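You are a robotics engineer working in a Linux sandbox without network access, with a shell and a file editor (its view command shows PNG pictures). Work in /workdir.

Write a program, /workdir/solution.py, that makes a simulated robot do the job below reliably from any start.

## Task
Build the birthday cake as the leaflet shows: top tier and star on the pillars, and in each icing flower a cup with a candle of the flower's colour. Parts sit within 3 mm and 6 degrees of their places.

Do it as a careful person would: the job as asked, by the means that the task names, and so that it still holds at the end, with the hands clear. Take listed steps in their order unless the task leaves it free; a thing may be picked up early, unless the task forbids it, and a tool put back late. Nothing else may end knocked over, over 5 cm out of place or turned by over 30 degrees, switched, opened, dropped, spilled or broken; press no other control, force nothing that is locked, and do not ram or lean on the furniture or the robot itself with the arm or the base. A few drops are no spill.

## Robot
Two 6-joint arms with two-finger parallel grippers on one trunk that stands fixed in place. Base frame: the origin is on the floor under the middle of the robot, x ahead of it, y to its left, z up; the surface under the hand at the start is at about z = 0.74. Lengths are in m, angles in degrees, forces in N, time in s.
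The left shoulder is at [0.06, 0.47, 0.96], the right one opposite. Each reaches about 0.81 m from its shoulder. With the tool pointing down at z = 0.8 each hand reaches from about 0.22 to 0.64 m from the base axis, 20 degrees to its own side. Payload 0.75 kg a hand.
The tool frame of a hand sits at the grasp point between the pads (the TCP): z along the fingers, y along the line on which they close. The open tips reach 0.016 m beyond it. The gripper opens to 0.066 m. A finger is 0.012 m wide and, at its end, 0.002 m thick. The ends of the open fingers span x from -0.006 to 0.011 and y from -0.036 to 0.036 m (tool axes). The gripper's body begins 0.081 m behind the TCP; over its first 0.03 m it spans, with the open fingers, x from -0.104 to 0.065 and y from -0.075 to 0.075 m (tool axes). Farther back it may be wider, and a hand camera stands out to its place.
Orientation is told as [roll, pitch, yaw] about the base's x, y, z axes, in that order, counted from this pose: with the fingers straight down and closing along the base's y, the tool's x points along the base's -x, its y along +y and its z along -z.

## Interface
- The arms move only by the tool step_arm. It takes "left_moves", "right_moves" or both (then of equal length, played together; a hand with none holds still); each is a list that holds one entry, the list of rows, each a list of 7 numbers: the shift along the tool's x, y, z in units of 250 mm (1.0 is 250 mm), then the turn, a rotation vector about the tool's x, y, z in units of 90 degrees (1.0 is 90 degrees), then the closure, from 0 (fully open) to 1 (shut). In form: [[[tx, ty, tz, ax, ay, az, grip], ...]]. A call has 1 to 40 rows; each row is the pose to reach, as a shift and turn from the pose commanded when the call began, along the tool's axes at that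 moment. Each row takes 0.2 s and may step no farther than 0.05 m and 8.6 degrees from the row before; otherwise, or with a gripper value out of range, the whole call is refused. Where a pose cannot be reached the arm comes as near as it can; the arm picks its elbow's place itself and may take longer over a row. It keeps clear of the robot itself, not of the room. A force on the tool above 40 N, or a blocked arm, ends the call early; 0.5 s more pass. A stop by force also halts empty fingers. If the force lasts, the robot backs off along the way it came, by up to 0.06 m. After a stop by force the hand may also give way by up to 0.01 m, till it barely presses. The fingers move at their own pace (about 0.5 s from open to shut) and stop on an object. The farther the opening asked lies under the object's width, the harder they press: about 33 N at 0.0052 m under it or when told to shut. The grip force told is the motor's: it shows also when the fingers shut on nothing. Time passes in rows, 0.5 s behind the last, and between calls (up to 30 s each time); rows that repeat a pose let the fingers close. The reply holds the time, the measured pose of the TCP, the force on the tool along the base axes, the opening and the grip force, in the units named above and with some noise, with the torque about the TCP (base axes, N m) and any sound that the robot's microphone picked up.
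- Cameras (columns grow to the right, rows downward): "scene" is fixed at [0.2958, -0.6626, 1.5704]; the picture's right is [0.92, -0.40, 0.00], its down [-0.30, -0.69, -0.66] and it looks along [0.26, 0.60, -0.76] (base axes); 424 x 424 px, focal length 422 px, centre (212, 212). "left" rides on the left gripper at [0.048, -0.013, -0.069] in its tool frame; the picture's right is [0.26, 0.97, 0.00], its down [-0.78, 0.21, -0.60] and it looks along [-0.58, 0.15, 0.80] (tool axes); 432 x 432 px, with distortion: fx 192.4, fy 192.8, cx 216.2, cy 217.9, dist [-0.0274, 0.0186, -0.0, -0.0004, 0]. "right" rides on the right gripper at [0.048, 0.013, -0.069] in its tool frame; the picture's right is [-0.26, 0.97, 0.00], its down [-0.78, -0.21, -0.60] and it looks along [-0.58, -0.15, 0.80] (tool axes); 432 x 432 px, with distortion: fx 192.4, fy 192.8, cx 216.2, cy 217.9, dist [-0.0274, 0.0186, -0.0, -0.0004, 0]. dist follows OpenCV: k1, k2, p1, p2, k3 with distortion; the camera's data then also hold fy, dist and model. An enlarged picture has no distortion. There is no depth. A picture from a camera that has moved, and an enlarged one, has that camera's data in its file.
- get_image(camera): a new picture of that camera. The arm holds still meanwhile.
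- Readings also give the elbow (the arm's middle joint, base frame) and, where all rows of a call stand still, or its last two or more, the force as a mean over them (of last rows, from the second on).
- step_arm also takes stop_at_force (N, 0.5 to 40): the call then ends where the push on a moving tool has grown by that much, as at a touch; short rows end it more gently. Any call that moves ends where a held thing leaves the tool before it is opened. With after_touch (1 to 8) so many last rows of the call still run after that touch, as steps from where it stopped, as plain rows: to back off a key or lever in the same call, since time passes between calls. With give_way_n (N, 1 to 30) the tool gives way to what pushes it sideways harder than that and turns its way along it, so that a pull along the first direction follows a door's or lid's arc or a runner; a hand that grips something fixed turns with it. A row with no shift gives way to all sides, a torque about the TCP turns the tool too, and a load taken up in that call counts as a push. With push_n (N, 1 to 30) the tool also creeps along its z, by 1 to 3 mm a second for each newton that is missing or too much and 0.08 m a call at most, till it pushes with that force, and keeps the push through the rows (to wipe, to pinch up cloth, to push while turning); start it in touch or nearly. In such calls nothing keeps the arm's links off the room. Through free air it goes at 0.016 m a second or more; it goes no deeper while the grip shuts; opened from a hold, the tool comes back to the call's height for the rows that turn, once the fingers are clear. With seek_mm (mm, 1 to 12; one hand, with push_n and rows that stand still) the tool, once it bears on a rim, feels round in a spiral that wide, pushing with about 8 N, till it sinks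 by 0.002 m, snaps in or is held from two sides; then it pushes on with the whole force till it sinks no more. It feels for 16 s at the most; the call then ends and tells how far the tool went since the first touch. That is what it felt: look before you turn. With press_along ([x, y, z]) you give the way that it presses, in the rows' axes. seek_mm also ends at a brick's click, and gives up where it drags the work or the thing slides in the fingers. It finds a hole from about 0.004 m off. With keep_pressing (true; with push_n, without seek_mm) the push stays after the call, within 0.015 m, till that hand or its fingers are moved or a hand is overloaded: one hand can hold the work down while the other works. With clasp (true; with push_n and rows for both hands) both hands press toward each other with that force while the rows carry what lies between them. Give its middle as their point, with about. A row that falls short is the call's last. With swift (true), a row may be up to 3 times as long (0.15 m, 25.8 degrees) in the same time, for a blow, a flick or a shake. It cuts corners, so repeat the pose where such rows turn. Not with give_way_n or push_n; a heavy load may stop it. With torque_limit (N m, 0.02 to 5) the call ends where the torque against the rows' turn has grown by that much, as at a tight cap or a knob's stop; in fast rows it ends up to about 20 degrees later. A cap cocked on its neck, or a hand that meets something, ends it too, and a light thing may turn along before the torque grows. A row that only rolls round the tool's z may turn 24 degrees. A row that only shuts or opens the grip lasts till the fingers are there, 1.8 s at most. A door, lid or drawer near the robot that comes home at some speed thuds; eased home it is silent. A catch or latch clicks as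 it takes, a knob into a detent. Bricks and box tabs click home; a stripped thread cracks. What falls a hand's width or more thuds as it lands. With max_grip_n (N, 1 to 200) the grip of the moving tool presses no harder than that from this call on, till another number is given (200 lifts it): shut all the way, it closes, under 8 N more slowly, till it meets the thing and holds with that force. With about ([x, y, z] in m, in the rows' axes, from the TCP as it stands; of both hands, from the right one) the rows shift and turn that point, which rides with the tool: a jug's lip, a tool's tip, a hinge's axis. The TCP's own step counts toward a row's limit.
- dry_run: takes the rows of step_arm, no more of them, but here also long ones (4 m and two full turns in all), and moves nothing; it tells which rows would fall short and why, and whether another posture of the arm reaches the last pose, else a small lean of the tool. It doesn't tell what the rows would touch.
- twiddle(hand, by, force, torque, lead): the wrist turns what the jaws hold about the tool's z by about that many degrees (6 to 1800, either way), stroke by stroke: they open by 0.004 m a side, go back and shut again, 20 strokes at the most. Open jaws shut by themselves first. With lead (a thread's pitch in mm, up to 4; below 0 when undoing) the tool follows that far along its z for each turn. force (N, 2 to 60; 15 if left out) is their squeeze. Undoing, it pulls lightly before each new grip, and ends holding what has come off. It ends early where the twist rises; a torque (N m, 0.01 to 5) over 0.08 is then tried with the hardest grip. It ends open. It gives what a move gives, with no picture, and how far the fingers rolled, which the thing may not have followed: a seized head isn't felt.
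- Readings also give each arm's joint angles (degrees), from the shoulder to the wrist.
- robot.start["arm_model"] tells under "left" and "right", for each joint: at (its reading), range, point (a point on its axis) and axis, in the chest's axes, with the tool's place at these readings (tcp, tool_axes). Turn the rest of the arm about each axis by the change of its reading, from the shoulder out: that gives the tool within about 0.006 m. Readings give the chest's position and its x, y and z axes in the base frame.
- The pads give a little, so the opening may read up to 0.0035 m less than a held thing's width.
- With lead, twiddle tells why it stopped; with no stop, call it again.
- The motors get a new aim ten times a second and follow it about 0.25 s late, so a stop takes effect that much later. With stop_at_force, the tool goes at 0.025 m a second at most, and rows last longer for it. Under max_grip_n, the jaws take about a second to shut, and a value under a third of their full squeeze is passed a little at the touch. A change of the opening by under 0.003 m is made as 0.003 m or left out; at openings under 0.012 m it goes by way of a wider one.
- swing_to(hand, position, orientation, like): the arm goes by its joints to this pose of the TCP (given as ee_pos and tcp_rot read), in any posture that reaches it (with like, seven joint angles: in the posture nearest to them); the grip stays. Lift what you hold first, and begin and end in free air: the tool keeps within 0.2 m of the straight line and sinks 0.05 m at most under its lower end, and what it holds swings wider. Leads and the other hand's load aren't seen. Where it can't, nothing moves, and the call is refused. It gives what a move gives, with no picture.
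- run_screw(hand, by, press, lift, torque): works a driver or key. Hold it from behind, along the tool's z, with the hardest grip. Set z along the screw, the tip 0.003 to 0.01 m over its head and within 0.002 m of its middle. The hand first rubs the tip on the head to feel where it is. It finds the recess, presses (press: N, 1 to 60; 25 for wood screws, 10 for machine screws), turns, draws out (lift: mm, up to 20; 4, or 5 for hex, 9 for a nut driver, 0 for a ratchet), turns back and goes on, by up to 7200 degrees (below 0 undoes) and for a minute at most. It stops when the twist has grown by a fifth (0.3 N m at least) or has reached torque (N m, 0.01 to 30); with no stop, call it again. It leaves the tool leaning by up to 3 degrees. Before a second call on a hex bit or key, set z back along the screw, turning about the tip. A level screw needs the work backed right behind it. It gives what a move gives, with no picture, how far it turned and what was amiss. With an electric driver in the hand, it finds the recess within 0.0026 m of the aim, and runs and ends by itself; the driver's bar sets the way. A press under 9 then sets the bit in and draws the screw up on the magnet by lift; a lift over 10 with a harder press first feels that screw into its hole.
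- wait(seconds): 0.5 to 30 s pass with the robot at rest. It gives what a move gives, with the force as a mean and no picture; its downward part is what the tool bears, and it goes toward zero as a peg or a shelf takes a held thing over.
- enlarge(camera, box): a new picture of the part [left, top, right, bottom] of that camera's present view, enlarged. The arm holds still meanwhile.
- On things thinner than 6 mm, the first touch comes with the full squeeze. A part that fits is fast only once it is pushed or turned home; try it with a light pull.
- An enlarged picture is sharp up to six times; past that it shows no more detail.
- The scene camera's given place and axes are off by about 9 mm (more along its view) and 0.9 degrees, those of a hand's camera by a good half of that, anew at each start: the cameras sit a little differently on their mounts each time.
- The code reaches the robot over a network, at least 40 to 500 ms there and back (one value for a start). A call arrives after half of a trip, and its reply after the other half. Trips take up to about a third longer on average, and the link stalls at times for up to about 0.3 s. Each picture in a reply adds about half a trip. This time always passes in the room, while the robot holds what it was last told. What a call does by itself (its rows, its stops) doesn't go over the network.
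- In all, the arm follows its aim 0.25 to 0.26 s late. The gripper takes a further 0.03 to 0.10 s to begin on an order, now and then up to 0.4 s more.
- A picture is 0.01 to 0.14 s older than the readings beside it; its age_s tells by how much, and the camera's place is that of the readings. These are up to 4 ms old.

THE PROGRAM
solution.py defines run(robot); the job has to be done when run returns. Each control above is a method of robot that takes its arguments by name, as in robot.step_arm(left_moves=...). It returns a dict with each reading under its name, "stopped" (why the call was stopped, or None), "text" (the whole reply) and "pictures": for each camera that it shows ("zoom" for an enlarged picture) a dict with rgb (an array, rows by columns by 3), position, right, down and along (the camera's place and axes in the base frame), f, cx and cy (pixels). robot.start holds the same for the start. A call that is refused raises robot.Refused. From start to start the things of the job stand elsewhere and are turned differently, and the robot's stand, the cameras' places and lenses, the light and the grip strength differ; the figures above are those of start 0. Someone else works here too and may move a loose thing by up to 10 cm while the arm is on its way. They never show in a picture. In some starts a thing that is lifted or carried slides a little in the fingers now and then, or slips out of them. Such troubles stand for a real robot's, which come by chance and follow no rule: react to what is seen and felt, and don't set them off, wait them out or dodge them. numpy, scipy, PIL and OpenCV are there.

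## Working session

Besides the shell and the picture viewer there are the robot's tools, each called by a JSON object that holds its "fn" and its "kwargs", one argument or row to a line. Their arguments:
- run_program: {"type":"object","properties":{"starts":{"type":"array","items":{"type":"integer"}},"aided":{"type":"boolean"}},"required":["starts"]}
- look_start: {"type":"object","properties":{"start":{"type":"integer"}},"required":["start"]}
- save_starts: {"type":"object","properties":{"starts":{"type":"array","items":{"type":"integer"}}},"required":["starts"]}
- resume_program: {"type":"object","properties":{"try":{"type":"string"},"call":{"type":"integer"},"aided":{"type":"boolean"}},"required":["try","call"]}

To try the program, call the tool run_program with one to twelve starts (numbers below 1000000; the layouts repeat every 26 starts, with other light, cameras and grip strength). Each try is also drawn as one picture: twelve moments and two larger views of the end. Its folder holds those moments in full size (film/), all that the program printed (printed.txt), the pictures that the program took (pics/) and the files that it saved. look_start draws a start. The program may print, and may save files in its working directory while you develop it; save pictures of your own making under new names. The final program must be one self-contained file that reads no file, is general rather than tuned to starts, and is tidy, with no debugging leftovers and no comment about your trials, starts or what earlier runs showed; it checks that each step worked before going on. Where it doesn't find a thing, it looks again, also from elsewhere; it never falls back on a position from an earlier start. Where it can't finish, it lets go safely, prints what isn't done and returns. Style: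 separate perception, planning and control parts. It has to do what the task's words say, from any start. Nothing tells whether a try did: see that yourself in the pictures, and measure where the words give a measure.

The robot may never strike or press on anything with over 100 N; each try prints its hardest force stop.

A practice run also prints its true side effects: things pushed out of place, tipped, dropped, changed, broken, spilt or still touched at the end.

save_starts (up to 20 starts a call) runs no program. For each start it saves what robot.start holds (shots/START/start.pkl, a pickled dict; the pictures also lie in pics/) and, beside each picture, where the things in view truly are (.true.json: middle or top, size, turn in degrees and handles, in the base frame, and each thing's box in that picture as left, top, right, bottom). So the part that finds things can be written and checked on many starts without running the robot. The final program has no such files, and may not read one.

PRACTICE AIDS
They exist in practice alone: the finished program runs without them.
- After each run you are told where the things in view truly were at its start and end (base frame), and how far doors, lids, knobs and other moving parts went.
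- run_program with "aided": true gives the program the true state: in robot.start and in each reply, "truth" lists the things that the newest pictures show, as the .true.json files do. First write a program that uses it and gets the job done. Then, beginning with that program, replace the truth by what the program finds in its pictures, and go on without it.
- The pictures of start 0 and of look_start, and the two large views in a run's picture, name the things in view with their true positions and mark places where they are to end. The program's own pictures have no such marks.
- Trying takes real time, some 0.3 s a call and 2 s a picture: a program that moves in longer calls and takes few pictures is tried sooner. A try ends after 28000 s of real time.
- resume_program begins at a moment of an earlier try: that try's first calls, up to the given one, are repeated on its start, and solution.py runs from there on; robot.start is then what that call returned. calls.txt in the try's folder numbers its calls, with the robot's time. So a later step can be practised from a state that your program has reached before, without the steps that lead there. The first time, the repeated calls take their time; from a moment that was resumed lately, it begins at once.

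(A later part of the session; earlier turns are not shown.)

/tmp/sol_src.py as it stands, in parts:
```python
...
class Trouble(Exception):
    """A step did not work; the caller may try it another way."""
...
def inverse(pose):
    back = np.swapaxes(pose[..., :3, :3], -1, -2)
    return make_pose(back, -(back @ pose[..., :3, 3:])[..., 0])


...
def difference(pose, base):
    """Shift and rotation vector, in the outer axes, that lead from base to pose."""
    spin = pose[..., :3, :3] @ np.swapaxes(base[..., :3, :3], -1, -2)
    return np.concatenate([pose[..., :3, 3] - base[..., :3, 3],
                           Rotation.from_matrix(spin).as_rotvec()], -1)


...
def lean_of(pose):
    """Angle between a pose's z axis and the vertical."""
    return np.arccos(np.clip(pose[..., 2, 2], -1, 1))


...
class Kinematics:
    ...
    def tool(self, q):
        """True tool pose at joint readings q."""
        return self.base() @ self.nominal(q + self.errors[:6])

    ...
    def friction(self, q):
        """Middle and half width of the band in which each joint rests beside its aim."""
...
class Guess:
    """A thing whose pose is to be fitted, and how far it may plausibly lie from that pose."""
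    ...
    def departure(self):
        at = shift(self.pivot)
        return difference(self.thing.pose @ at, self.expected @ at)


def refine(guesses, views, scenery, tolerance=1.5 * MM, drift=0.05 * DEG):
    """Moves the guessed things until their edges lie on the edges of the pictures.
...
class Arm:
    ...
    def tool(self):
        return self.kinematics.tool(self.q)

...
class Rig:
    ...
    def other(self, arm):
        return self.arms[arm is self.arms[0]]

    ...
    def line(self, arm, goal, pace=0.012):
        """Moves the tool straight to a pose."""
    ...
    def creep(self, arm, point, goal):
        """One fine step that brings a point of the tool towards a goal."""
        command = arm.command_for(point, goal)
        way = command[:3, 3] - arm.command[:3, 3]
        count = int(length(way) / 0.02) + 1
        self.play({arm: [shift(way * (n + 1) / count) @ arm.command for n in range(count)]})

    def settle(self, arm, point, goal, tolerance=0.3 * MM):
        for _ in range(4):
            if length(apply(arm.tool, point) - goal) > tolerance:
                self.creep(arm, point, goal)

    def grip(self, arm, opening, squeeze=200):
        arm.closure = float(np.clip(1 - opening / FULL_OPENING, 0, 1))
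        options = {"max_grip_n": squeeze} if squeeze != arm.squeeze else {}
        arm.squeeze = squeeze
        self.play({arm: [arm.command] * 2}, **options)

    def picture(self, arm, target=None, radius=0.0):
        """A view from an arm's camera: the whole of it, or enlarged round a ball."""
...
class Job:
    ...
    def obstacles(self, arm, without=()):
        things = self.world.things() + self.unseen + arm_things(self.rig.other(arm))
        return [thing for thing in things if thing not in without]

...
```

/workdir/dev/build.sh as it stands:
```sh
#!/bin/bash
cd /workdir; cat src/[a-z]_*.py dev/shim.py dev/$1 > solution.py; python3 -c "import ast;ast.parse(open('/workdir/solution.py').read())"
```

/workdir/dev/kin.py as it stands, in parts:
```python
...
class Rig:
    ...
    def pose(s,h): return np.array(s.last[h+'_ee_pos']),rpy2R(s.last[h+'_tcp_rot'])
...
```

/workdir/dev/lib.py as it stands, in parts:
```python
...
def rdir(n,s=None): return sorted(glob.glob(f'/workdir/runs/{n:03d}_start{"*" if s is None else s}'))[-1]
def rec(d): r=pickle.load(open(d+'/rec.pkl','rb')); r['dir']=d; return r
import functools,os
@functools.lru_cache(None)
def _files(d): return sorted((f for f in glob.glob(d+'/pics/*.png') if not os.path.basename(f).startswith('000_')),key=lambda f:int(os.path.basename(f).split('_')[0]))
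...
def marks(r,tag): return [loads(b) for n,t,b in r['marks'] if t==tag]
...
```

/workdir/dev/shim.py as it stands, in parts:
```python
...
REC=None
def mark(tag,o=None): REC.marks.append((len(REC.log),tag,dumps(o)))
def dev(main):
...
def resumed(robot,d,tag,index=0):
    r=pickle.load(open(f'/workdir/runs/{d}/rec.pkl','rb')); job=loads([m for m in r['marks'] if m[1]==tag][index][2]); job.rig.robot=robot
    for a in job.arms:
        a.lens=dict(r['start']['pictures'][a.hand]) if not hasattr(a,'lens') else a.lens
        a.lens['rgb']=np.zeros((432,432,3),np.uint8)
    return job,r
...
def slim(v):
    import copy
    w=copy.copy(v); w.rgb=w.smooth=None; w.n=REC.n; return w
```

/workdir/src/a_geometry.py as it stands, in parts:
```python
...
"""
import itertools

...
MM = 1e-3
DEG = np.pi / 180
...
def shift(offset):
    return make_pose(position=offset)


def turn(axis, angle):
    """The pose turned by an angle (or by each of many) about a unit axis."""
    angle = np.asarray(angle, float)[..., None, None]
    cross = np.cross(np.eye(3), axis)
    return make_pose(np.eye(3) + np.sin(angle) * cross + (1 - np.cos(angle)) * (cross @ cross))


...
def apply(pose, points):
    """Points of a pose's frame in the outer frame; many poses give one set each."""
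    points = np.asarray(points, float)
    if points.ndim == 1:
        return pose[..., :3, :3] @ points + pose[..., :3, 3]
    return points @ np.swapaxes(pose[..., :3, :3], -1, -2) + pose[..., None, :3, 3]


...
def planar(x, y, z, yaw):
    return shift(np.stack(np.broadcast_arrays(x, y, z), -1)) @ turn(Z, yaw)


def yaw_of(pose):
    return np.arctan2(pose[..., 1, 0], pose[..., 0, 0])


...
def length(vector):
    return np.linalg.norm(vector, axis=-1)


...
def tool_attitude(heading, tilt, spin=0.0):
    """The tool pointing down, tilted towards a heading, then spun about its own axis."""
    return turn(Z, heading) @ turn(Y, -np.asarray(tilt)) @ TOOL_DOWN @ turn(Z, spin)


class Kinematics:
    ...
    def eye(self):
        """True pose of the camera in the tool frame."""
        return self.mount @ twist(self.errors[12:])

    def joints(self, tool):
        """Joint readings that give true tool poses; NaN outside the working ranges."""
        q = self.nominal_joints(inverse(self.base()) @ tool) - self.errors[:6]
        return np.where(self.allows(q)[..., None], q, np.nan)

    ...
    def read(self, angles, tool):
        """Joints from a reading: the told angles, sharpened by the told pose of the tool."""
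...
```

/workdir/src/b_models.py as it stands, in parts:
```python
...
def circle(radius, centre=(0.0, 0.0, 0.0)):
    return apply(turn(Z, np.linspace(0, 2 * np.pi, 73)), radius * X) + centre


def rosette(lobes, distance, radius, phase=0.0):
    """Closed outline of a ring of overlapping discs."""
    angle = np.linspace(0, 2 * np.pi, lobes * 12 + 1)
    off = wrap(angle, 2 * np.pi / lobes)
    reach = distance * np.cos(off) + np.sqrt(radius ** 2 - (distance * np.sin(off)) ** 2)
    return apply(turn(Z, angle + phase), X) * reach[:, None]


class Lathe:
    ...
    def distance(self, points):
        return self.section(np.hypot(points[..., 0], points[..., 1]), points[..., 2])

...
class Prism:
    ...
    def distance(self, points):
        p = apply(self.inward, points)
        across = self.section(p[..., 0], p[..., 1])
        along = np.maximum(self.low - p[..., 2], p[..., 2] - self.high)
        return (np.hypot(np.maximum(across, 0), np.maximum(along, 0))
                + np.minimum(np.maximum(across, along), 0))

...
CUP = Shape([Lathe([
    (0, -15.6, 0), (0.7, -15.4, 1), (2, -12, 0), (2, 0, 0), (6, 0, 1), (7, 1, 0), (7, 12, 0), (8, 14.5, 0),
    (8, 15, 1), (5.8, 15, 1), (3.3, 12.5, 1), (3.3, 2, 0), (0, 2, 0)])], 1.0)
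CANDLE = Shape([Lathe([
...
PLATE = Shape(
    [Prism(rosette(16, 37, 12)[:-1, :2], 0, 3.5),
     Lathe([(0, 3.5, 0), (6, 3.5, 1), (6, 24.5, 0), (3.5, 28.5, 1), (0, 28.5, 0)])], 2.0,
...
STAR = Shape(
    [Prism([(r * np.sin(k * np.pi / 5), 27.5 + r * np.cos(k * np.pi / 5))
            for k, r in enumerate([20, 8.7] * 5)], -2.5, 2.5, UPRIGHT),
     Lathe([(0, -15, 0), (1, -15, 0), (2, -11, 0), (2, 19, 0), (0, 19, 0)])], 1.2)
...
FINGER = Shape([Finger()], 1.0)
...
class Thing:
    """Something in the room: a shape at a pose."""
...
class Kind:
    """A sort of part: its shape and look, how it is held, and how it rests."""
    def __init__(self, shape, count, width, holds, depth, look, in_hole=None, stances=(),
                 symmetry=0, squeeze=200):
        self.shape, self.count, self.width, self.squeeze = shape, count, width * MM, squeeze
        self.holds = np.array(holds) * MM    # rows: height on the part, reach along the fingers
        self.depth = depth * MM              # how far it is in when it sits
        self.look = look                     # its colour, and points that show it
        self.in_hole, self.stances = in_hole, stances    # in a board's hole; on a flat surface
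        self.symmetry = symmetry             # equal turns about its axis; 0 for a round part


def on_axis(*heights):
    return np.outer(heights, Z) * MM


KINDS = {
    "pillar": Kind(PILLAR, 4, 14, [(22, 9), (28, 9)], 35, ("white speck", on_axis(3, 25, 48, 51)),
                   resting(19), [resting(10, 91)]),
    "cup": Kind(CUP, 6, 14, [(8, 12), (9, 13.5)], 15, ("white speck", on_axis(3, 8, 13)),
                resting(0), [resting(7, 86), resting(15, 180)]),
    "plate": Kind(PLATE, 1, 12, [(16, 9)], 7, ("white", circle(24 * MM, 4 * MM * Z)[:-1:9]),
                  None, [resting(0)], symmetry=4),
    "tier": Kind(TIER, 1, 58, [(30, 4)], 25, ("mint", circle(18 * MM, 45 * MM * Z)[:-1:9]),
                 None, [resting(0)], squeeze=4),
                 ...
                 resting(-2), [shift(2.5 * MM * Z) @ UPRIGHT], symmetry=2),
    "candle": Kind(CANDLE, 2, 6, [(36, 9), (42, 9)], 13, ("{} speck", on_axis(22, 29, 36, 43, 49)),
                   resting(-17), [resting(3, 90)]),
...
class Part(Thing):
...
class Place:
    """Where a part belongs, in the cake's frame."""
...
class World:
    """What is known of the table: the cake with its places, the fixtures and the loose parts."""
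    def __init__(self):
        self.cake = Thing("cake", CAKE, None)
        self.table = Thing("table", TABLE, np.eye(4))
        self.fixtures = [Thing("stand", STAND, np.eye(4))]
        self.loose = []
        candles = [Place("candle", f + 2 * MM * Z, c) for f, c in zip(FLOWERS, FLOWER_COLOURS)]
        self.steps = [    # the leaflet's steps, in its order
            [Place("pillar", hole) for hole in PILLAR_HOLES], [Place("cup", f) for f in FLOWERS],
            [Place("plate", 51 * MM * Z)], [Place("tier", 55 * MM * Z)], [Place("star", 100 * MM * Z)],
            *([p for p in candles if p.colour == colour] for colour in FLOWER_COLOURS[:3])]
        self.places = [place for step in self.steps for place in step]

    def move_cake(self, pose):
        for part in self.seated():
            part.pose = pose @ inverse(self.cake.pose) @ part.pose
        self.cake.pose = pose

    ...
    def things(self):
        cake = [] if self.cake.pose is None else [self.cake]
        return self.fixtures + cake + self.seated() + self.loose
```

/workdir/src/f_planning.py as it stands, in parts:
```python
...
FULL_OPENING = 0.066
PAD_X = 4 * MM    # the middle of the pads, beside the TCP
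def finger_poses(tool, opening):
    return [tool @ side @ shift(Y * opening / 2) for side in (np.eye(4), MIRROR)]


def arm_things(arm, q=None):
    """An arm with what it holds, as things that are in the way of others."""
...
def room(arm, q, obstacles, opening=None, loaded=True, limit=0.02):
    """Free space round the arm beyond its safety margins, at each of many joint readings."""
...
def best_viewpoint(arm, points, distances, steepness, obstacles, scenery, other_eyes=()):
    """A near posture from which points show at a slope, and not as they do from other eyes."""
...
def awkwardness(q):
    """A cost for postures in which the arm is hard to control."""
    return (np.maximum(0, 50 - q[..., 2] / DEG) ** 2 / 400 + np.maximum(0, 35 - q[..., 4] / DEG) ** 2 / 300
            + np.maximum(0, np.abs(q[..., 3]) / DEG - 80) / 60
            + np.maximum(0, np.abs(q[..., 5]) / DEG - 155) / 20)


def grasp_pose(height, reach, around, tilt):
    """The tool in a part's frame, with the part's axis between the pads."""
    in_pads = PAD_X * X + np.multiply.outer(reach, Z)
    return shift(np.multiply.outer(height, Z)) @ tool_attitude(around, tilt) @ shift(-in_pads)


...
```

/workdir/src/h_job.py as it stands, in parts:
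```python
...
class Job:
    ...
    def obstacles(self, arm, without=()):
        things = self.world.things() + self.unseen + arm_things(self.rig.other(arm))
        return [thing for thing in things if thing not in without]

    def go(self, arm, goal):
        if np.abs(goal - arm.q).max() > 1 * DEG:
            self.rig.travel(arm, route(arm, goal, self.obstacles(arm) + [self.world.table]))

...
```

View /workdir/pics/o.png

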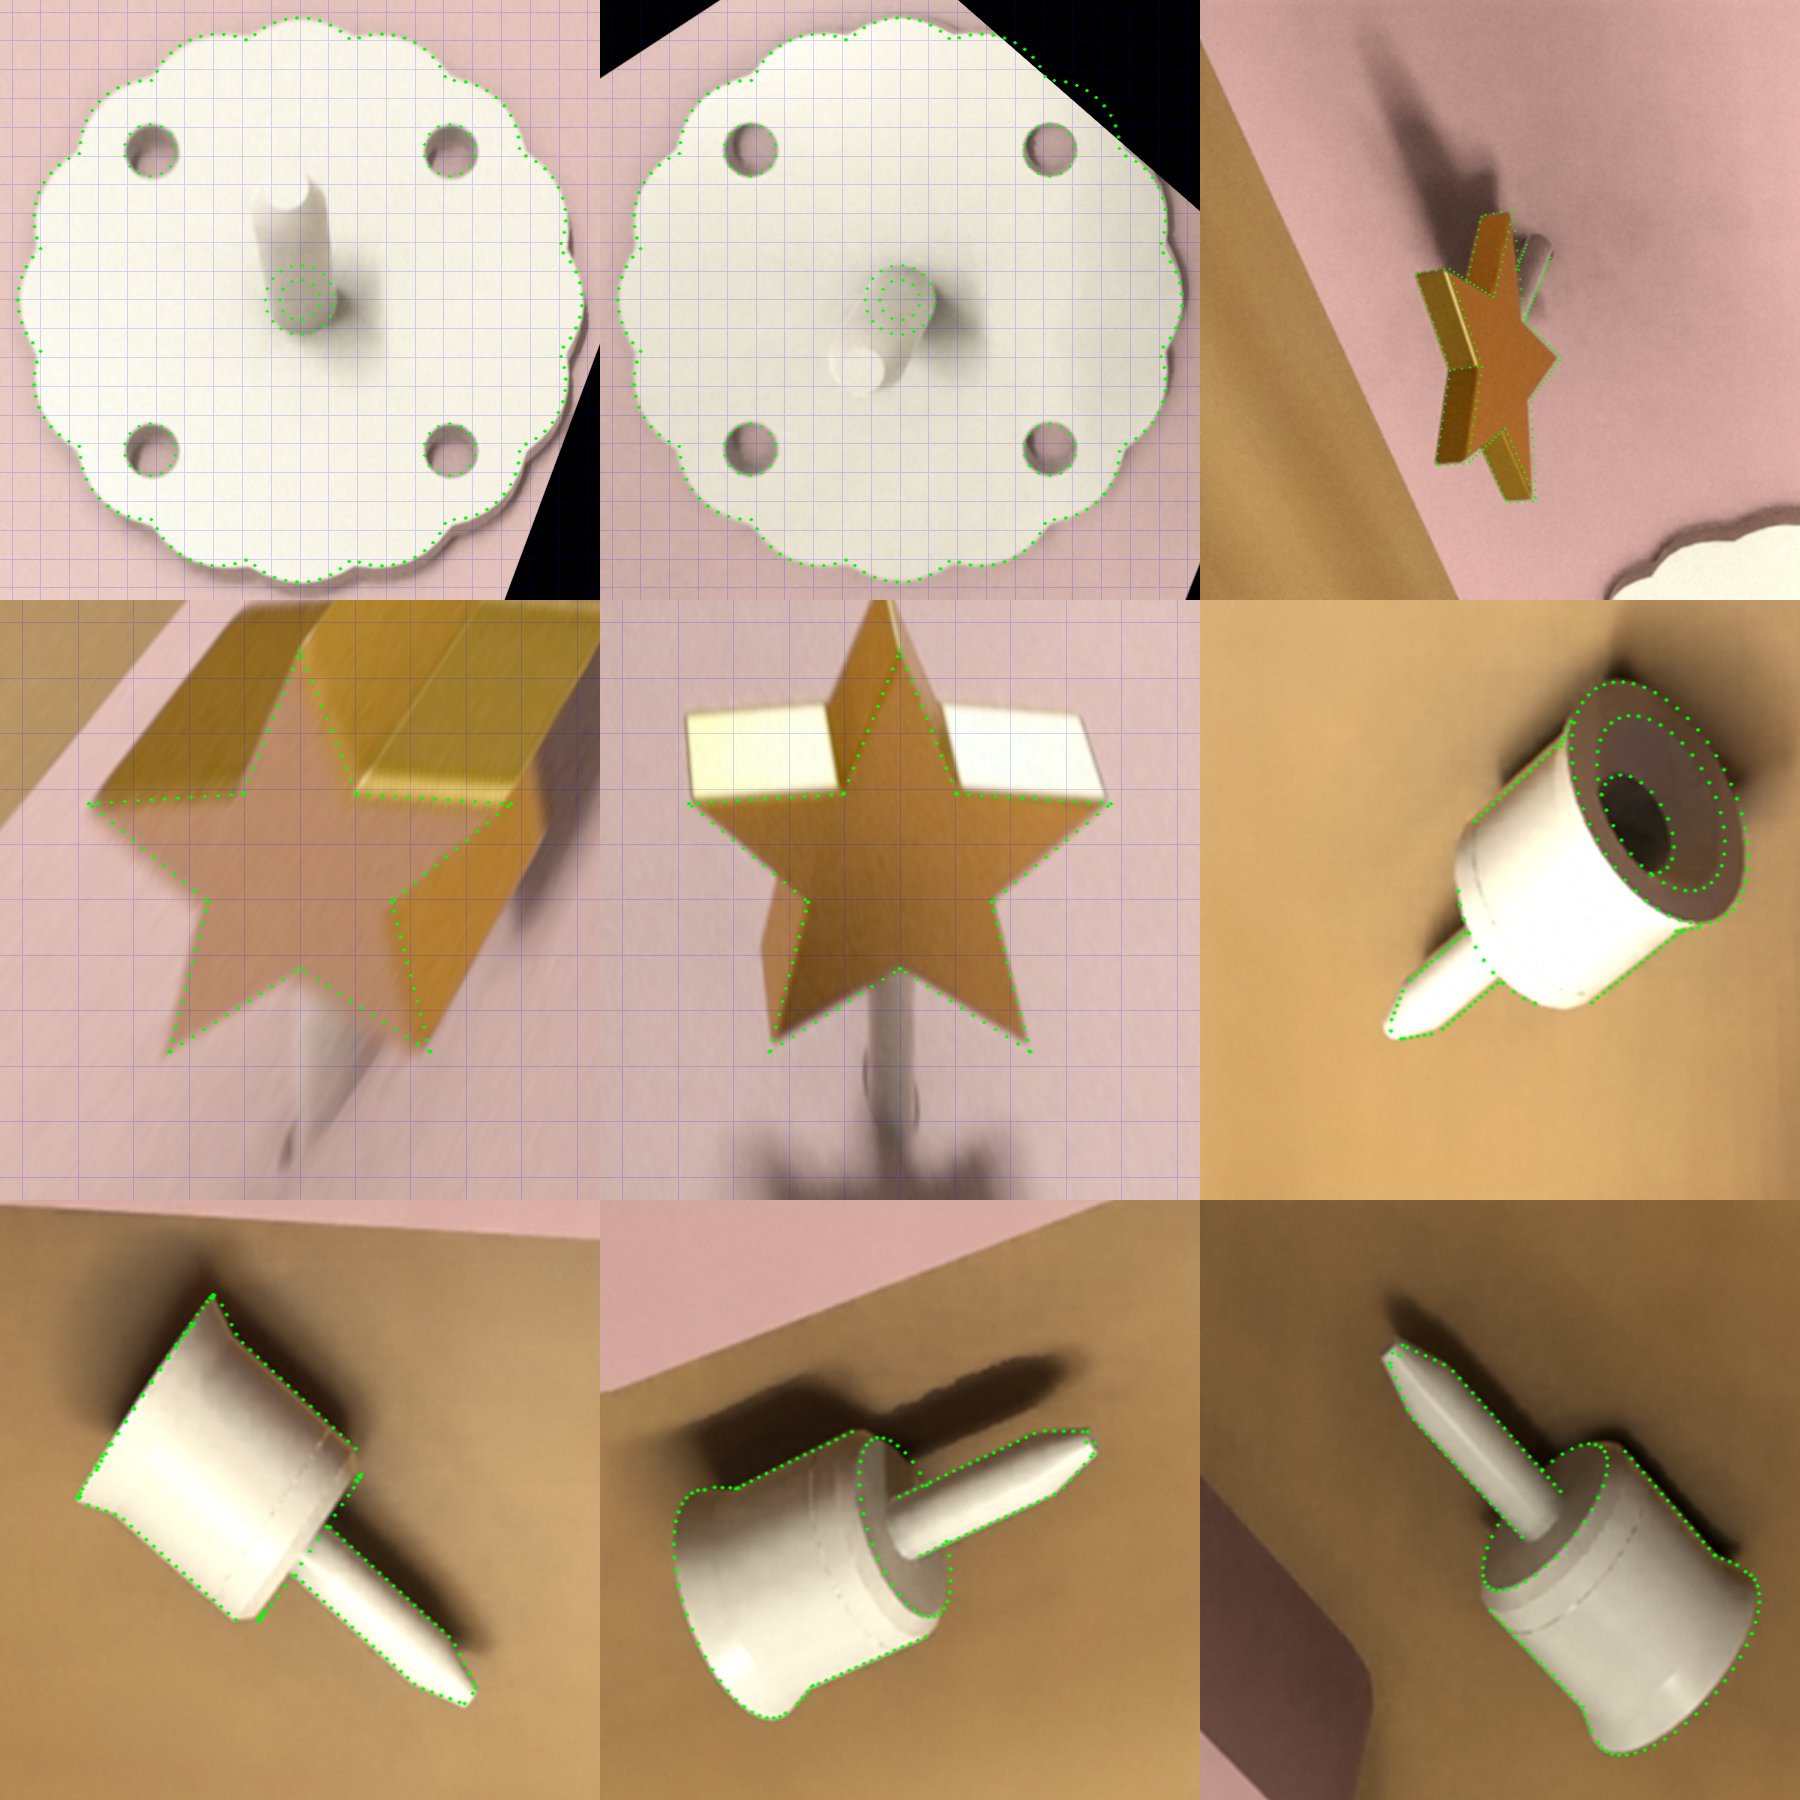

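```bash
cd /workdir; python3 - <<'E'
p='src/b_models.py'; s=open(p).read()
s=s.replace("rosette(16, 37, 12)","rosette(16, 34.5, 14.5)").replace("27.5 + r * np.cos","27 + r * np.cos").replace("[20, 8.7]","[19.7, 8.6]")
s=s.replace("(3.3, 12.5, 1), (3.3, 2, 0), (0, 2, 0)","(3.3, 12.5, 1), (3.3, 3, 0), (0, 3, 0)")
s=s.replace('''[(22, 9), (28, 9)], 35,''','''[(22, 9), (30, 9)], 36,''').replace("on_axis(3, 25, 48, 51)","on_axis(3, 25, 47, 50)")
s=s.replace("circle(18 * MM, 45 * MM * Z)","circle(18 * MM, 48 * MM * Z)").replace("[(36, 9), (42, 9)], 13","[(38, 9), (46, 9)], 12").replace("on_axis(22, 29, 36, 43, 49)","on_axis(22, 29, 36, 44, 53)")
s=s.replace('f + 2 * MM * Z, c)','f + 3 * MM * Z, c)').replace('''[Place("plate", 51 * MM * Z)], [Place("tier", 55 * MM * Z)], [Place("star", 100 * MM * Z)],''','''[Place("plate", 50 * MM * Z)], [Place("tier", 53.5 * MM * Z)], [Place("star", 101.5 * MM * Z)],''')
s=s.replace('''        self.symmetry = symmetry             # equal turns about its axis; 0 for a round part
''','''        self.symmetry = symmetry             # equal turns about its axis; 0 for a round part
        self.rise = max(0.03, self.depth + 0.012)    # how far over a station the hand comes and goes
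''')
open(p,'w').write(s)

p='src/f_planning.py'; s=open(p).read()
s=s[:s.index('def grasp_pose')]+'''TILTS, SIDES = np.arange(-180, 180, 5) * DEG, np.arange(0, 360, 10) * DEG
FINGER_GAP = 5 * MM    # beside a part while the fingers pass it


def opening_for(kind):
    return min(FULL_OPENING, kind.width + 2 * FINGER_GAP + 2 * MM)


@functools.cache
def grasps_of(kind):
    """Tool poses in a part's frame, by hold and by side; NaN where the pads would not close on it."""
    grasps = np.concatenate([
        shift(height * Z) @ tool_attitude(SIDES, TILTS[:, None]) @ shift(-PAD_X * X - reach * Z)
        for height, reach in kind.holds])
    pads = np.vstack([apply(pose, FINGER.corners[::2]) for pose in finger_poses(np.eye(4), kind.width + 0.7 * MM)])
    fits = np.array([kind.shape.distance(apply(row, pads)).min(1) > 0 for row in grasps])
    return np.where(fits[..., None, None], grasps, np.nan)


def station_costs(arm, tools, obstacles, opening, rise):
    """Cost of working at each tool pose, reached from above; infinite where that cannot be."""
    flat, costs = tools.reshape(-1, 4, 4), np.full(tools.shape[:-2], np.inf)
    which = np.flatnonzero(flat[:, 2, 2] < 0.1)
    q = np.array([arm.kinematics.joints(shift(Z * up) @ flat[which]) for up in (0, rise / 2, rise)])
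    cost = np.maximum(awkwardness(q[0]), awkwardness(q[2]) / 2) + length(q[2] - q[0])
    cost[np.isnan(cost + q[1, :, 0])] = np.inf
    for level, around in ((0, obstacles[:1]), (0, obstacles), (1, obstacles), (2, obstacles)):
        left = np.flatnonzero(np.isfinite(cost))
        for batch in np.array_split(left, len(left) // 200 + 1):
            if len(batch):
                spare = room(arm, q[level, batch], around, opening, False, 5 * MM)
                cost[batch] += np.where(spare < 0, np.inf, 0.5 * (1 - spare / (5 * MM)) ** 2)
    costs.flat[which] = cost
    return costs


class Transfer:
    """How an arm takes a part and where it puts it: the tool in the part's frame, and the goal."""

    def __init__(self, arm, part, grasp, goal, cost):
        self.arm, self.part, self.grasp, self.goal, self.cost = arm, part, grasp, goal, cost


def grasp_costs(arm, kind, pose, obstacles, rows=slice(None)):
    """Cost of each grasp, or of those in some rows, for a part of a kind at a pose."""
    grasps = grasps_of(kind)
    costs = np.full(grasps.shape[:2], np.inf)
    costs[rows] = station_costs(arm, pose @ grasps[rows], obstacles, opening_for(kind), kind.rise)
    return costs


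def best_transfer(arm, part, goal, taking, putting):
    """The cheapest transfer for the costs of the grasps at the part and at the goal, or None."""
    turns = np.arange(0, len(SIDES), len(SIDES) // (part.kind.symmetry or len(SIDES)))
    total = np.array([taking + np.roll(putting, -k, axis=1) for k in turns])
    k, row, side = np.unravel_index(total.argmin(), total.shape)
    if np.isinf(total.min()):
        return None
    return Transfer(arm, part, grasps_of(part.kind)[row, side], goal @ turn(Z, SIDES[turns[k]]), total.min())
'''
open(p,'w').write(s)
p='src/a_geometry.py'; s=open(p).read()
s=s.replace("import itertools","import functools\nimport itertools")
open(p,'w').write(s)
E
cd dev; cat > t9.py <<'E'
from lib import *
d=rdir(14); r=rec(d); job=marks(r,'examined')[0]; W=job.world; M=marks(r,'view')
W.steps=World().steps; W.places=[p for s in W.steps for p in s]
for p in W.loose:
    z=dict(pillar=.779,candle=.743,star=.758,plate=.76,tier=.76).get(p.name)
    if z: p.pose=planar(*p.pose[:2,3],z,yaw_of(p.pose))
def rng(c):
    t=np.degrees(TILTS[np.flatnonzero(np.isfinite(c).any(1))%len(TILTS)]); return ' '.join(f'{a.min():.0f}..{a.max():.0f}' for a in (t[t<0],t[t>=0]) if len(a)) or '-'
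for k,kind in KINDS.items(): t=time.time(); g=grasps_of(kind); print(k,rng(g[...,0,0]),round(time.time()-t,2))
for p in W.loose:
    arm=job.arms[int(p.pose[1,3]<0)]; t=time.time(); c=grasp_costs(arm,p.kind,p.pose,[W.table]+job.obstacles(arm,[p])); print(p.name,p.pose[:3,3],rng(c),c.min().round(2),round(time.time()-t,2))
for pl in W.places:
    goal=W.cake.pose@pl.local; t=time.time()
    C=[grasp_costs(a,pl.kind,goal,[W.table]+job.obstacles(a,W.loose)) for a in job.arms]
    print(pl,goal[:2,3],*[f'| {rng(c)} ({c.min():.2f})' for c in C],round(time.time()-t,2)); pl.part=Part(pl.name,goal)
E
python3 t9.py
```

```text
pillar -130..-45 5..160 0.05
cup -180..-5 0..175 0.05
plate -70..-5 0..80 0.05
tier -180..-5 0..175 0.02
star -180..-5 0..175 0.05
candle -180..-5 0..175 0.05
pillar [ 0.303 -0.237  0.779] -65..-45 5..70 0.14 0.66
pillar [ 0.362 -0.241  0.779] -65..-45 5..70 0.12 0.63
pillar [ 0.299 -0.292  0.779] -65..-45 5..60 0.21 0.6
pillar [ 0.359 -0.296  0.779] -55..-45 5..60 0.13 0.62
plate [ 0.475 -0.279  0.76 ] -50..-5 0..55 0.07 1.46
tier [ 0.348 -0.372  0.76 ] -55..-5 0..75 0.13 1.49
star [ 0.499 -0.381  0.758] -55..-5 0..70 0.08 0.11
cup [0.66  0.361 0.747] -55..-55 0.46 0.05
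candle [0.482 0.365 0.743] -55..-5 0..75 0.07 3.41
cup [0.283 0.308 0.747] - inf 0.22
candle [0.547 0.3   0.743] -55..-5 0..60 0.07 3.37
candle [0.482 0.235 0.743] -55..-5 0..70 0.07 3.39
cup [0.597 0.293 0.746] - inf 0.02
candle [0.547 0.235 0.743] -55..-5 0..65 0.07 2.76
cup [0.606 0.267 0.746] - inf 0.04
cup [0.282 0.397 0.747] -55..-50 55..55 0.64 0.16
pillar [0.437 0.001] | -80..-45 5..85 (0.12) | -80..-45 50..85 (0.12) 1.4
pillar [ 0.42  -0.049] | -80..-45 50..85 (0.13) | -80..-45 5..85 (0.12) 1.51
pillar [ 0.47  -0.065] | -55..-55 60..60 (0.68) | -80..-45 5..85 (0.12) 1.01
pillar [ 0.486 -0.016] | -80..-45 50..85 (0.13) | -55..-55 50..60 (0.58) 0.82
cup [0.474 0.031] | -55..-5 5..55 (0.12) | - (inf) 0.31
cup [0.409 0.017] | -55..-5 0..55 (0.09) | -55..-5 5..55 (0.38) 0.58
cup [ 0.389 -0.045] | -55..-5 10..55 (0.14) | -55..-5 0..55 (0.09) 0.66
cup [ 0.432 -0.095] | - (inf) | -55..-5 0..55 (0.09) 0.65
cup [ 0.497 -0.081] | - (inf) | -55..-5 0..55 (0.13) 0.48
cup [ 0.518 -0.019] | - (inf) | - (inf) 0.14
plate [ 0.453 -0.032] | -70..-15 20..80 (0.09) | -70..-5 5..80 (0.08) 1.67
tier [ 0.453 -0.032] | -90..-20 20..90 (0.11) | -90..-5 5..90 (0.09) 1.83
star [ 0.453 -0.032] | -95..-40 40..95 (0.09) | -95..-10 10..95 (0.12) 0.14
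pink candle [0.474 0.031] | -95..-10 10..95 (0.08) | - (inf) 2.38
pink candle [ 0.432 -0.095] | -85..-40 35..85 (0.22) | -95..-10 5..95 (0.10) 3.81
blue candle [0.409 0.017] | -95..-5 0..95 (0.10) | -90..-15 10..90 (0.08) 4.41
blue candle [ 0.497 -0.081] | - (inf) | -85..-5 0..95 (0.08) 2.35
yellow candle [ 0.389 -0.045] | -95..-10 10..95 (0.08) | -95..-10 0..95 (0.08) 4.1
yellow candle [ 0.518 -0.019] | -90..-30 35..90 (0.15) | -40..-30 35..35 (0.72) 1.56
```

```bash
cd /workdir; python3 - <<'E'
p='src/f_planning.py'; s=open(p).read()
s=s.replace('''    pads = np.vstack([apply(pose, FINGER.corners[::2]) for pose in finger_poses(np.eye(4), kind.width + 0.7 * MM)])
    fits = np.array([kind.shape.distance(apply(row, pads)).min(1) > 0 for row in grasps])
''','''    fits = np.ones(grasps.shape[:2], bool)
    for fingers in finger_poses(grasps, kind.width + 0.9 * MM):
        fits &= kind.shape.distance(apply(fingers, FINGER.corners[::2])).min(-1) > 0
        fits &= FINGER.distance(apply(np.linalg.inv(fingers), kind.shape.corners)).min(-1) > 0
''')
s=s.replace("FINGER_GAP = 5 * MM ","FINGER_GAP = 4 * MM ").replace("kind.width + 2 * FINGER_GAP + 2 * MM","kind.widest + 2 * FINGER_GAP")
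open(p,'w').write(s)
p='src/b_models.py'; s=open(p).read()
s=s.replace('Kind(CUP, 6, 14,','Kind(CUP, 6, 16,')
s=s.replace('''        self.holds = np.array''','''        above = shape.corners[shape.corners[:, 2] > (holds[0][0] - 10) * MM]
        self.widest = max(self.width, 2 * above[:, 1].max())    # of what the open fingers pass
        self.holds = np.array''')
open(p,'w').write(s)
p='src/h_job.py'; s=open(p).read()
s=s.replace('''        things = self.world.things() + self.unseen + arm_things(self.rig.other(arm))
''','''        things = [self.world.table] + self.world.things() + self.unseen + arm_things(self.rig.other(arm))
''').replace("self.obstacles(arm) + [self.world.table]","self.obstacles(arm)")
open(p,'w').write(s)
E
cat > src/i_handling.py <<'E'

    # ---- Taking and putting

    def joints(self, arm, tool):
        q = arm.kinematics.joints(tool)
        if np.isnan(q).any():
            raise Trouble(f"the {arm.hand} arm cannot reach that pose")
        return q

    def take(self, transfer):
        arm, part, kind = transfer.arm, transfer.part, transfer.part.kind
        up = shift(kind.rise * Z)
        self.rig.grip(arm, opening_for(kind))
        self.go(arm, self.joints(arm, up @ part.pose @ transfer.grasp))
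        view = self.rig.picture(arm, part.centre, part.shape.radius + 5 * MM)
        guess = Guess(part, (2, 2, 0.5), (0.7, 0.7, 4)); before = part.pose
        refine([guess], [view], self.world.things(), 2 * MM)
        LOG('hover', guess, difference(part.pose, before), view)
        goal = part.pose @ transfer.grasp
        pads = PAD_X * X + 0.01 * Z
        self.rig.line(arm, shift(4 * MM * Z) @ goal)
        LOG('line', difference(arm.tool, goal))
        self.rig.settle(arm, pads, apply(goal, pads))
        LOG('settled', difference(arm.tool, goal))
        self.rig.grip(arm, 0, kind.squeeze)
        LOG('gripped', difference(arm.tool, goal), arm.opening)
        arm.load, arm.hold = part, inverse(arm.tool) @ part.pose
        self.world.loose.remove(part)
        self.rig.line(arm, up @ arm.tool, 0.008)
        LOG('lifted', difference(arm.tool, up @ goal), arm.opening)

    def measure(self, arm, observer, point):
        part, cake = arm.load, self.world.cake
        views = [self.rig.picture(a, part.centre * 0.7 + point * 0.3, part.shape.radius + 0.015) for a in (arm, observer)]
        views.append(self.rig.picture(observer, cake.pose[:3, 3], 0.08))
        held = Guess(part, (2, 0.7, 2), (1.5, 4, 1.5), arm.tool[:3, :3], apply(arm.tool, PAD_X * X + 0.01 * Z))
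        base = Guess(cake, (1, 1, 0.3), (0.05, 0.05, 0.5), pivot=cake.pose[:3, 3])
        refine([held, base], views, self.world.things() + [part], 2 * MM)
        arm.hold = inverse(arm.tool) @ part.pose
        LOG('measure', held, held.departure(), base, base.departure(), *views)
        fitted, cake.pose = cake.pose, base.expected
        self.world.move_cake(fitted)

    def put(self, transfer, place):
        arm, part, kind = transfer.arm, transfer.part, transfer.part.kind
        observer, local = self.rig.other(arm), inverse(self.world.cake.pose) @ transfer.goal
        def goal(height):
            return shift(height * Z) @ self.world.cake.pose @ local
        hover = self.joints(arm, goal(kind.rise) @ inverse(arm.hold))
        self.go(arm, hover)
        points = np.array([goal(h)[:3, 3] for h in (0.003, 0.015, kind.rise)])
        self.go(observer, best_viewpoint(observer, points, (0.17, 0.21, 0.26), 0.5, self.obstacles(observer),
                                         self.world.things() + arm_things(arm)[:3], [(arm.tool @ arm.kinematics.eye())[:3, 3]]))
        self.measure(arm, observer, points[0])
        for _ in range(3):
            self.rig.line(arm, goal(kind.depth + 4 * MM) @ inverse(arm.hold))
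            LOG('aligned', difference(part.pose, goal(kind.depth + 4 * MM)))
            if lean_of(part.pose) < 0.7 * DEG:
                break
        tip = -kind.depth * Z if part.name in ('pillar', 'cup', 'star') else 0 * Z
        self.rig.settle(arm, apply(arm.hold, tip), apply(goal(kind.depth + 3 * MM), tip))
        self.measure(arm, observer, points[0])
        self.rig.settle(arm, apply(arm.hold, tip), apply(goal(kind.depth + 2 * MM), tip))
        for height in np.r_[np.arange(kind.depth - 1 * MM, 1 * MM, -3 * MM), 0, -1 * MM, -2 * MM]:
            point = tip + Z * min(kind.depth - height, length(tip))
            self.rig.creep(arm, apply(arm.hold, point), apply(goal(height), point))
            off = (apply(part.pose, point) - apply(goal(height), point))
            LOG(f'down {height / MM:.0f}', off / MM, lean_of(part.pose) / DEG, (arm.band.mean(0) - arm.kinematics.friction(arm.q)[0]) / DEG, np.array(REC.log[-1]['reply'][arm.hand + '_force']))
            if off[2] > 2 * MM:
                break
        self.rig.grip(arm, opening_for(kind), arm.squeeze)
        arm.load, place.part = None, part
        self.rig.line(arm, shift(kind.rise * Z) @ arm.tool)
        part.pose = goal(0)
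        views = [self.rig.picture(a, part.centre, part.shape.radius + 0.01) for a in (arm, observer)]
        guess = Guess(part, 3, 3)
        refine([guess], views, self.world.things(), 2 * MM)
        LOG('seated', guess, difference(part.pose, goal(0)), *views)
E
cat >> dev/shim.py <<'E'
def LOG(tag,*a):
    out=[]
    for x in a:
        if isinstance(x,View): mark('view',(tag,slim(x),[Thing(t.name,t.shape,t.pose) for t in JOB.world.things()+[r.load for r in JOB.arms if r.load]]))
        elif isinstance(x,Guess): out.append(f'[{x.score:.2f}/{x.seen:.0f}]')
        elif isinstance(x,np.ndarray) and x.shape==(6,) and not tag.startswith('down'): out.append(' '.join(f'{v:.1f}' for v in x[:3]/MM)+' / '+' '.join(f'{v:.1f}' for v in x[3:]/DEG)+';')
        elif isinstance(x,np.ndarray): out.append(' '.join(f'{v:.1f}' for v in x.ravel())+';')
        elif isinstance(x,float): out.append(f'{x:.4g}' if abs(x)<.1 else f'{x:.2f}')
        else: out.append(str(x))
    print(len(REC.log),tag,*out)
def setjob(j):
    global JOB; JOB=j
E
cat > dev/x3.py <<'E'
def main(robot):
    job,r=resumed(robot,'014_start18','examined'); W=job.world; setjob(job)
    W.steps=World().steps; W.places=[p for s in W.steps for p in s]
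    for p in W.loose:
        z=dict(pillar=.779,candle=.743,star=.758,plate=.76,tier=.76).get(p.name)
        if z: p.pose=planar(*p.pose[:2,3],z,yaw_of(p.pose))
    arm=job.arms[1]
    for place,part in zip([W.places[3],W.places[0]],[W.loose[1],W.loose[0]]):
        goal=W.cake.pose@place.local; job.go(job.arms[0],job.arms[0].home)
        tr=best_transfer(arm,part,goal,grasp_costs(arm,part.kind,part.pose,job.obstacles(arm,[part])),grasp_costs(arm,part.kind,goal,job.obstacles(arm,[part])))
        print('cost',tr.cost,'tilt',lean_of(tr.grasp)/DEG,tr.grasp[2,0])
        job.take(tr); job.put(tr,place); mark('placed',job)
run=dev(main)
E
dev/build.sh x3.py; tail -n 2 runs/014_start18/calls.txt; cd dev; python3 t9.py | head -26
```

```text
189 371.7 s step_arm
190 372.9 s step_arm
pillar -130..-45 50..140 0.5
cup -180..-5 0..175 0.46
plate -70..-5 0..80 0.24
tier -180..-5 0..175 0.11
star -180..-5 0..175 0.13
candle -180..-5 0..175 0.24
pillar [ 0.303 -0.237  0.779] -65..-45 50..70 0.14 0.77
pillar [ 0.362 -0.241  0.779] -65..-45 50..70 0.12 0.82
pillar [ 0.299 -0.292  0.779] -65..-45 50..60 0.27 0.7
pillar [ 0.359 -0.296  0.779] -55..-45 50..60 0.13 0.62
plate [ 0.475 -0.279  0.76 ] -50..-5 0..55 0.07 1.58
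tier [ 0.348 -0.372  0.76 ] -55..-5 0..75 0.13 1.64
star [ 0.499 -0.381  0.758] -55..-5 0..70 0.08 0.14
cup [0.66  0.361 0.747] -85..-55 65..85 0.2 0.24
candle [0.482 0.365 0.743] -55..-5 0..75 0.07 3.67
cup [0.283 0.308 0.747] 95..120 0.61 0.63
candle [0.547 0.3   0.743] -55..-5 0..60 0.07 3.0
candle [0.482 0.235 0.743] -55..-5 0..70 0.07 3.2
cup [0.597 0.293 0.746] - inf 0.18
candle [0.547 0.235 0.743] -55..-5 0..65 0.07 2.75
cup [0.606 0.267 0.746] -100..-100 100..100 1.05 0.17
cup [0.282 0.397 0.747] -110..-50 45..110 0.47 0.7
pillar [0.437 0.001] | -80..-45 50..85 (0.12) | -80..-45 50..85 (0.12) 1.49
pillar [ 0.42  -0.049] | -80..-45 50..85 (0.13) | -80..-45 50..85 (0.12) 1.44
pillar [ 0.47  -0.065] | -55..-55 60..60 (0.68) | -80..-45 50..85 (0.12) 0.92
pillar [ 0.486 -0.016] | -80..-45 50..85 (0.13) | -55..-55 50..60 (0.58) 0.78
```

{"fn": "resume_program", "kwargs": {
  "try": "014_start18",
  "call": 190
}}

```text
start 18: the program ran to its end; ended at 474 s after 77 calls; force stops 0; side effects: none; picture: runs/015_start18/film.png
truly, at the start (base frame, m): iced birthday cake middle [0.452, -0.032, 0.781], turned -108.0 degrees; spiked pillar middle [0.303, -0.238, 0.789], turned -94.0 degrees; spiked pillar middle [0.363, -0.241, 0.789], turned -94.0 degrees; spiked pillar middle [0.299, -0.293, 0.789], turned -94.0 degrees; spiked pillar middle [0.359, -0.296, 0.789], turned -94.0 degrees; separator plate middle [0.475, -0.279, 0.774], turned -94.0 degrees; small top tier middle [0.349, -0.373, 0.784], turned -94.0 degrees; gold star topper middle [0.499, -0.38, 0.774], turned -94.0 degrees; candle cup middle [0.658, 0.361, 0.747], turned -70.0 degrees; pink striped candle middle [0.48, 0.365, 0.773], turned -90.0 degrees; candle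 cup middle [0.281, 0.307, 0.747], turned 140.0 degrees; blue striped candle middle [0.545, 0.3, 0.773], turned -90.0 degrees; yellow striped candle middle [0.48, 0.235, 0.773], turned -90.0 degrees; candle cup middle [0.595, 0.293, 0.747], turned 151.0 degrees; pink striped candle middle [0.545, 0.235, 0.773], turned -90.0 degrees; candle cup middle [0.604, 0.268, 0.747], turned 22.0 degrees
truly, at the end (base frame, m): iced birthday cake middle [0.452, -0.032, 0.781], turned -108.0 degrees; spiked pillar middle [0.436, 0.001, 0.832], turned 50.0 degrees; spiked pillar middle [0.485, -0.016, 0.832], turned 168.0 degrees; spiked pillar middle [0.299, -0.293, 0.789], turned -94.0 degrees; spiked pillar middle [0.359, -0.296, 0.789], turned -94.0 degrees; separator plate middle [0.475, -0.279, 0.774], turned -94.0 degrees; small top tier middle [0.349, -0.373, 0.784], turned -94.0 degrees; gold star topper middle [0.499, -0.381, 0.774], turned -94.0 degrees; candle cup middle [0.658, 0.361, 0.747], turned -70.0 degrees; pink striped candle middle [0.48, 0.365, 0.773], turned -90.0 degrees; blue striped candle middle [0.545, 0.3, 0.773], turned -90.0 degrees; yellow striped candle middle [0.48, 0.235, 0.773], turned -90.0 degrees; candle cup middle [0.595, 0.293, 0.747], turned 151.0 degrees; pink striped candle middle [0.545, 0.235, 0.773], turned -90.0 degrees; candle cup middle [0.604, 0.268, 0.747], turned 22.0 degrees; blue striped candle middle [0.48, 0.3, 0.773], turned -90.0 degrees
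cost 0.25096165810115223 tilt 125.00000000000001 0.8191520442889918
3 hover [0.80/146] 0.0 0.6 -0.0 / 0.0 -0.1 -0.2;
4 line 2.2 1.7 5.0 / 0.4 -0.6 0.2;
8 settled 0.1 0.5 -0.4 / 0.2 -0.6 0.2;
9 gripped -0.3 0.7 -0.9 / 0.2 -0.6 0.3; 0.0126
10 lifted -1.8 0.3 -1.7 / -0.1 -0.3 0.5; 0.0126
17 measure [0.83/624] 0.4 -0.1 -0.6 / -0.1 0.1 -0.0; [0.93/455] -0.1 0.1 0.2 / -0.0 -0.0 0.0;
18 aligned 0.1 -0.8 -3.6 / -0.7 0.0 0.1;
25 measure [0.83/626] 0.4 -0.3 0.4 / 0.3 -0.0 0.0; [0.93/452] 0.1 -0.0 -0.0 / -0.0 -0.0 0.1;
30 down 35 0.4 0.3 0.7; 1.12 0.0 0.1 -0.0 -0.4 -0.0 0.0; 18.9 12.1 -2.2;
31 down 32 0.0 0.1 1.6; 1.31 0.0 0.1 -0.2 -0.5 0.2 0.1; 17.4 11.3 -1.6;
32 down 29 -0.1 -0.4 -0.8; 1.74 0.0 0.1 0.0 -0.5 0.0 0.1; 13.8 8.7 0.1;
33 down 26 0.7 -0.2 1.7; 1.87 -0.0 0.1 -0.3 -0.6 0.3 0.3; 1.2 -1.0 1.4;
34 down 23 -0.2 -0.0 -2.5; 2.39 -0.0 0.1 0.2 -0.4 -0.2 -0.2; 11.9 6.4 1.8;
35 down 20 -0.3 -0.1 0.3; 2.40 -0.0 0.0 0.4 -0.1 -0.2 -0.7; -15.5 -8.4 0.7;
36 down 17 -0.1 0.1 3.2; 2.46 0.0 -0.4 0.5 -0.1 -0.2 -0.5; -21.7 -12.6 2.9;
40 seated [0.89/355] -0.4 0.0 -0.2 / 0.1 -0.0 0.2;
cost 0.2634562044459504 tilt 125.00000000000001 0.8191520442889918
45 hover [0.82/144] -0.1 0.1 0.1 / -0.1 0.1 -0.4;
46 line 2.7 -1.2 4.6 / 0.2 -0.3 0.1;
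50 settled 0.7 -0.5 -0.0 / 0.6 -0.6 0.1;
51 gripped 0.9 -0.3 -0.0 / 0.6 -0.6 0.1; 0.0126
52 lifted 2.1 0.6 1.7 / 1.0 -1.0 0.0; 0.0126
59 measure [0.85/495] -0.5 0.3 -0.7 / -0.8 0.4 -0.0; [0.93/561] -0.3 -0.1 -0.1 / -0.0 0.0 -0.0;
60 aligned -0.7 0.2 -2.7 / -0.0 0.3 0.1;
67 measure [0.88/501] -0.2 0.0 0.3 / -0.0 -0.1 0.0; [0.91/539] 0.2 0.2 0.1 / 0.0 -0.0 -0.0;
72 down 35 -0.2 -0.4 0.4; 0.25 0.0 -0.3 0.7 0.2 -0.4 0.4; 6.8 18.1 -1.0;
73 down 32 1.0 1.3 3.2; 0.76 0.0 -0.3 0.1 0.3 -0.2 -0.2; 2.0 11.2 3.9;
77 seated [0.93/347] -0.3 0.2 -0.2 / -0.0 -0.1 0.3;
calls 77 pics 18 sim 472 real 73 in calls 68
```

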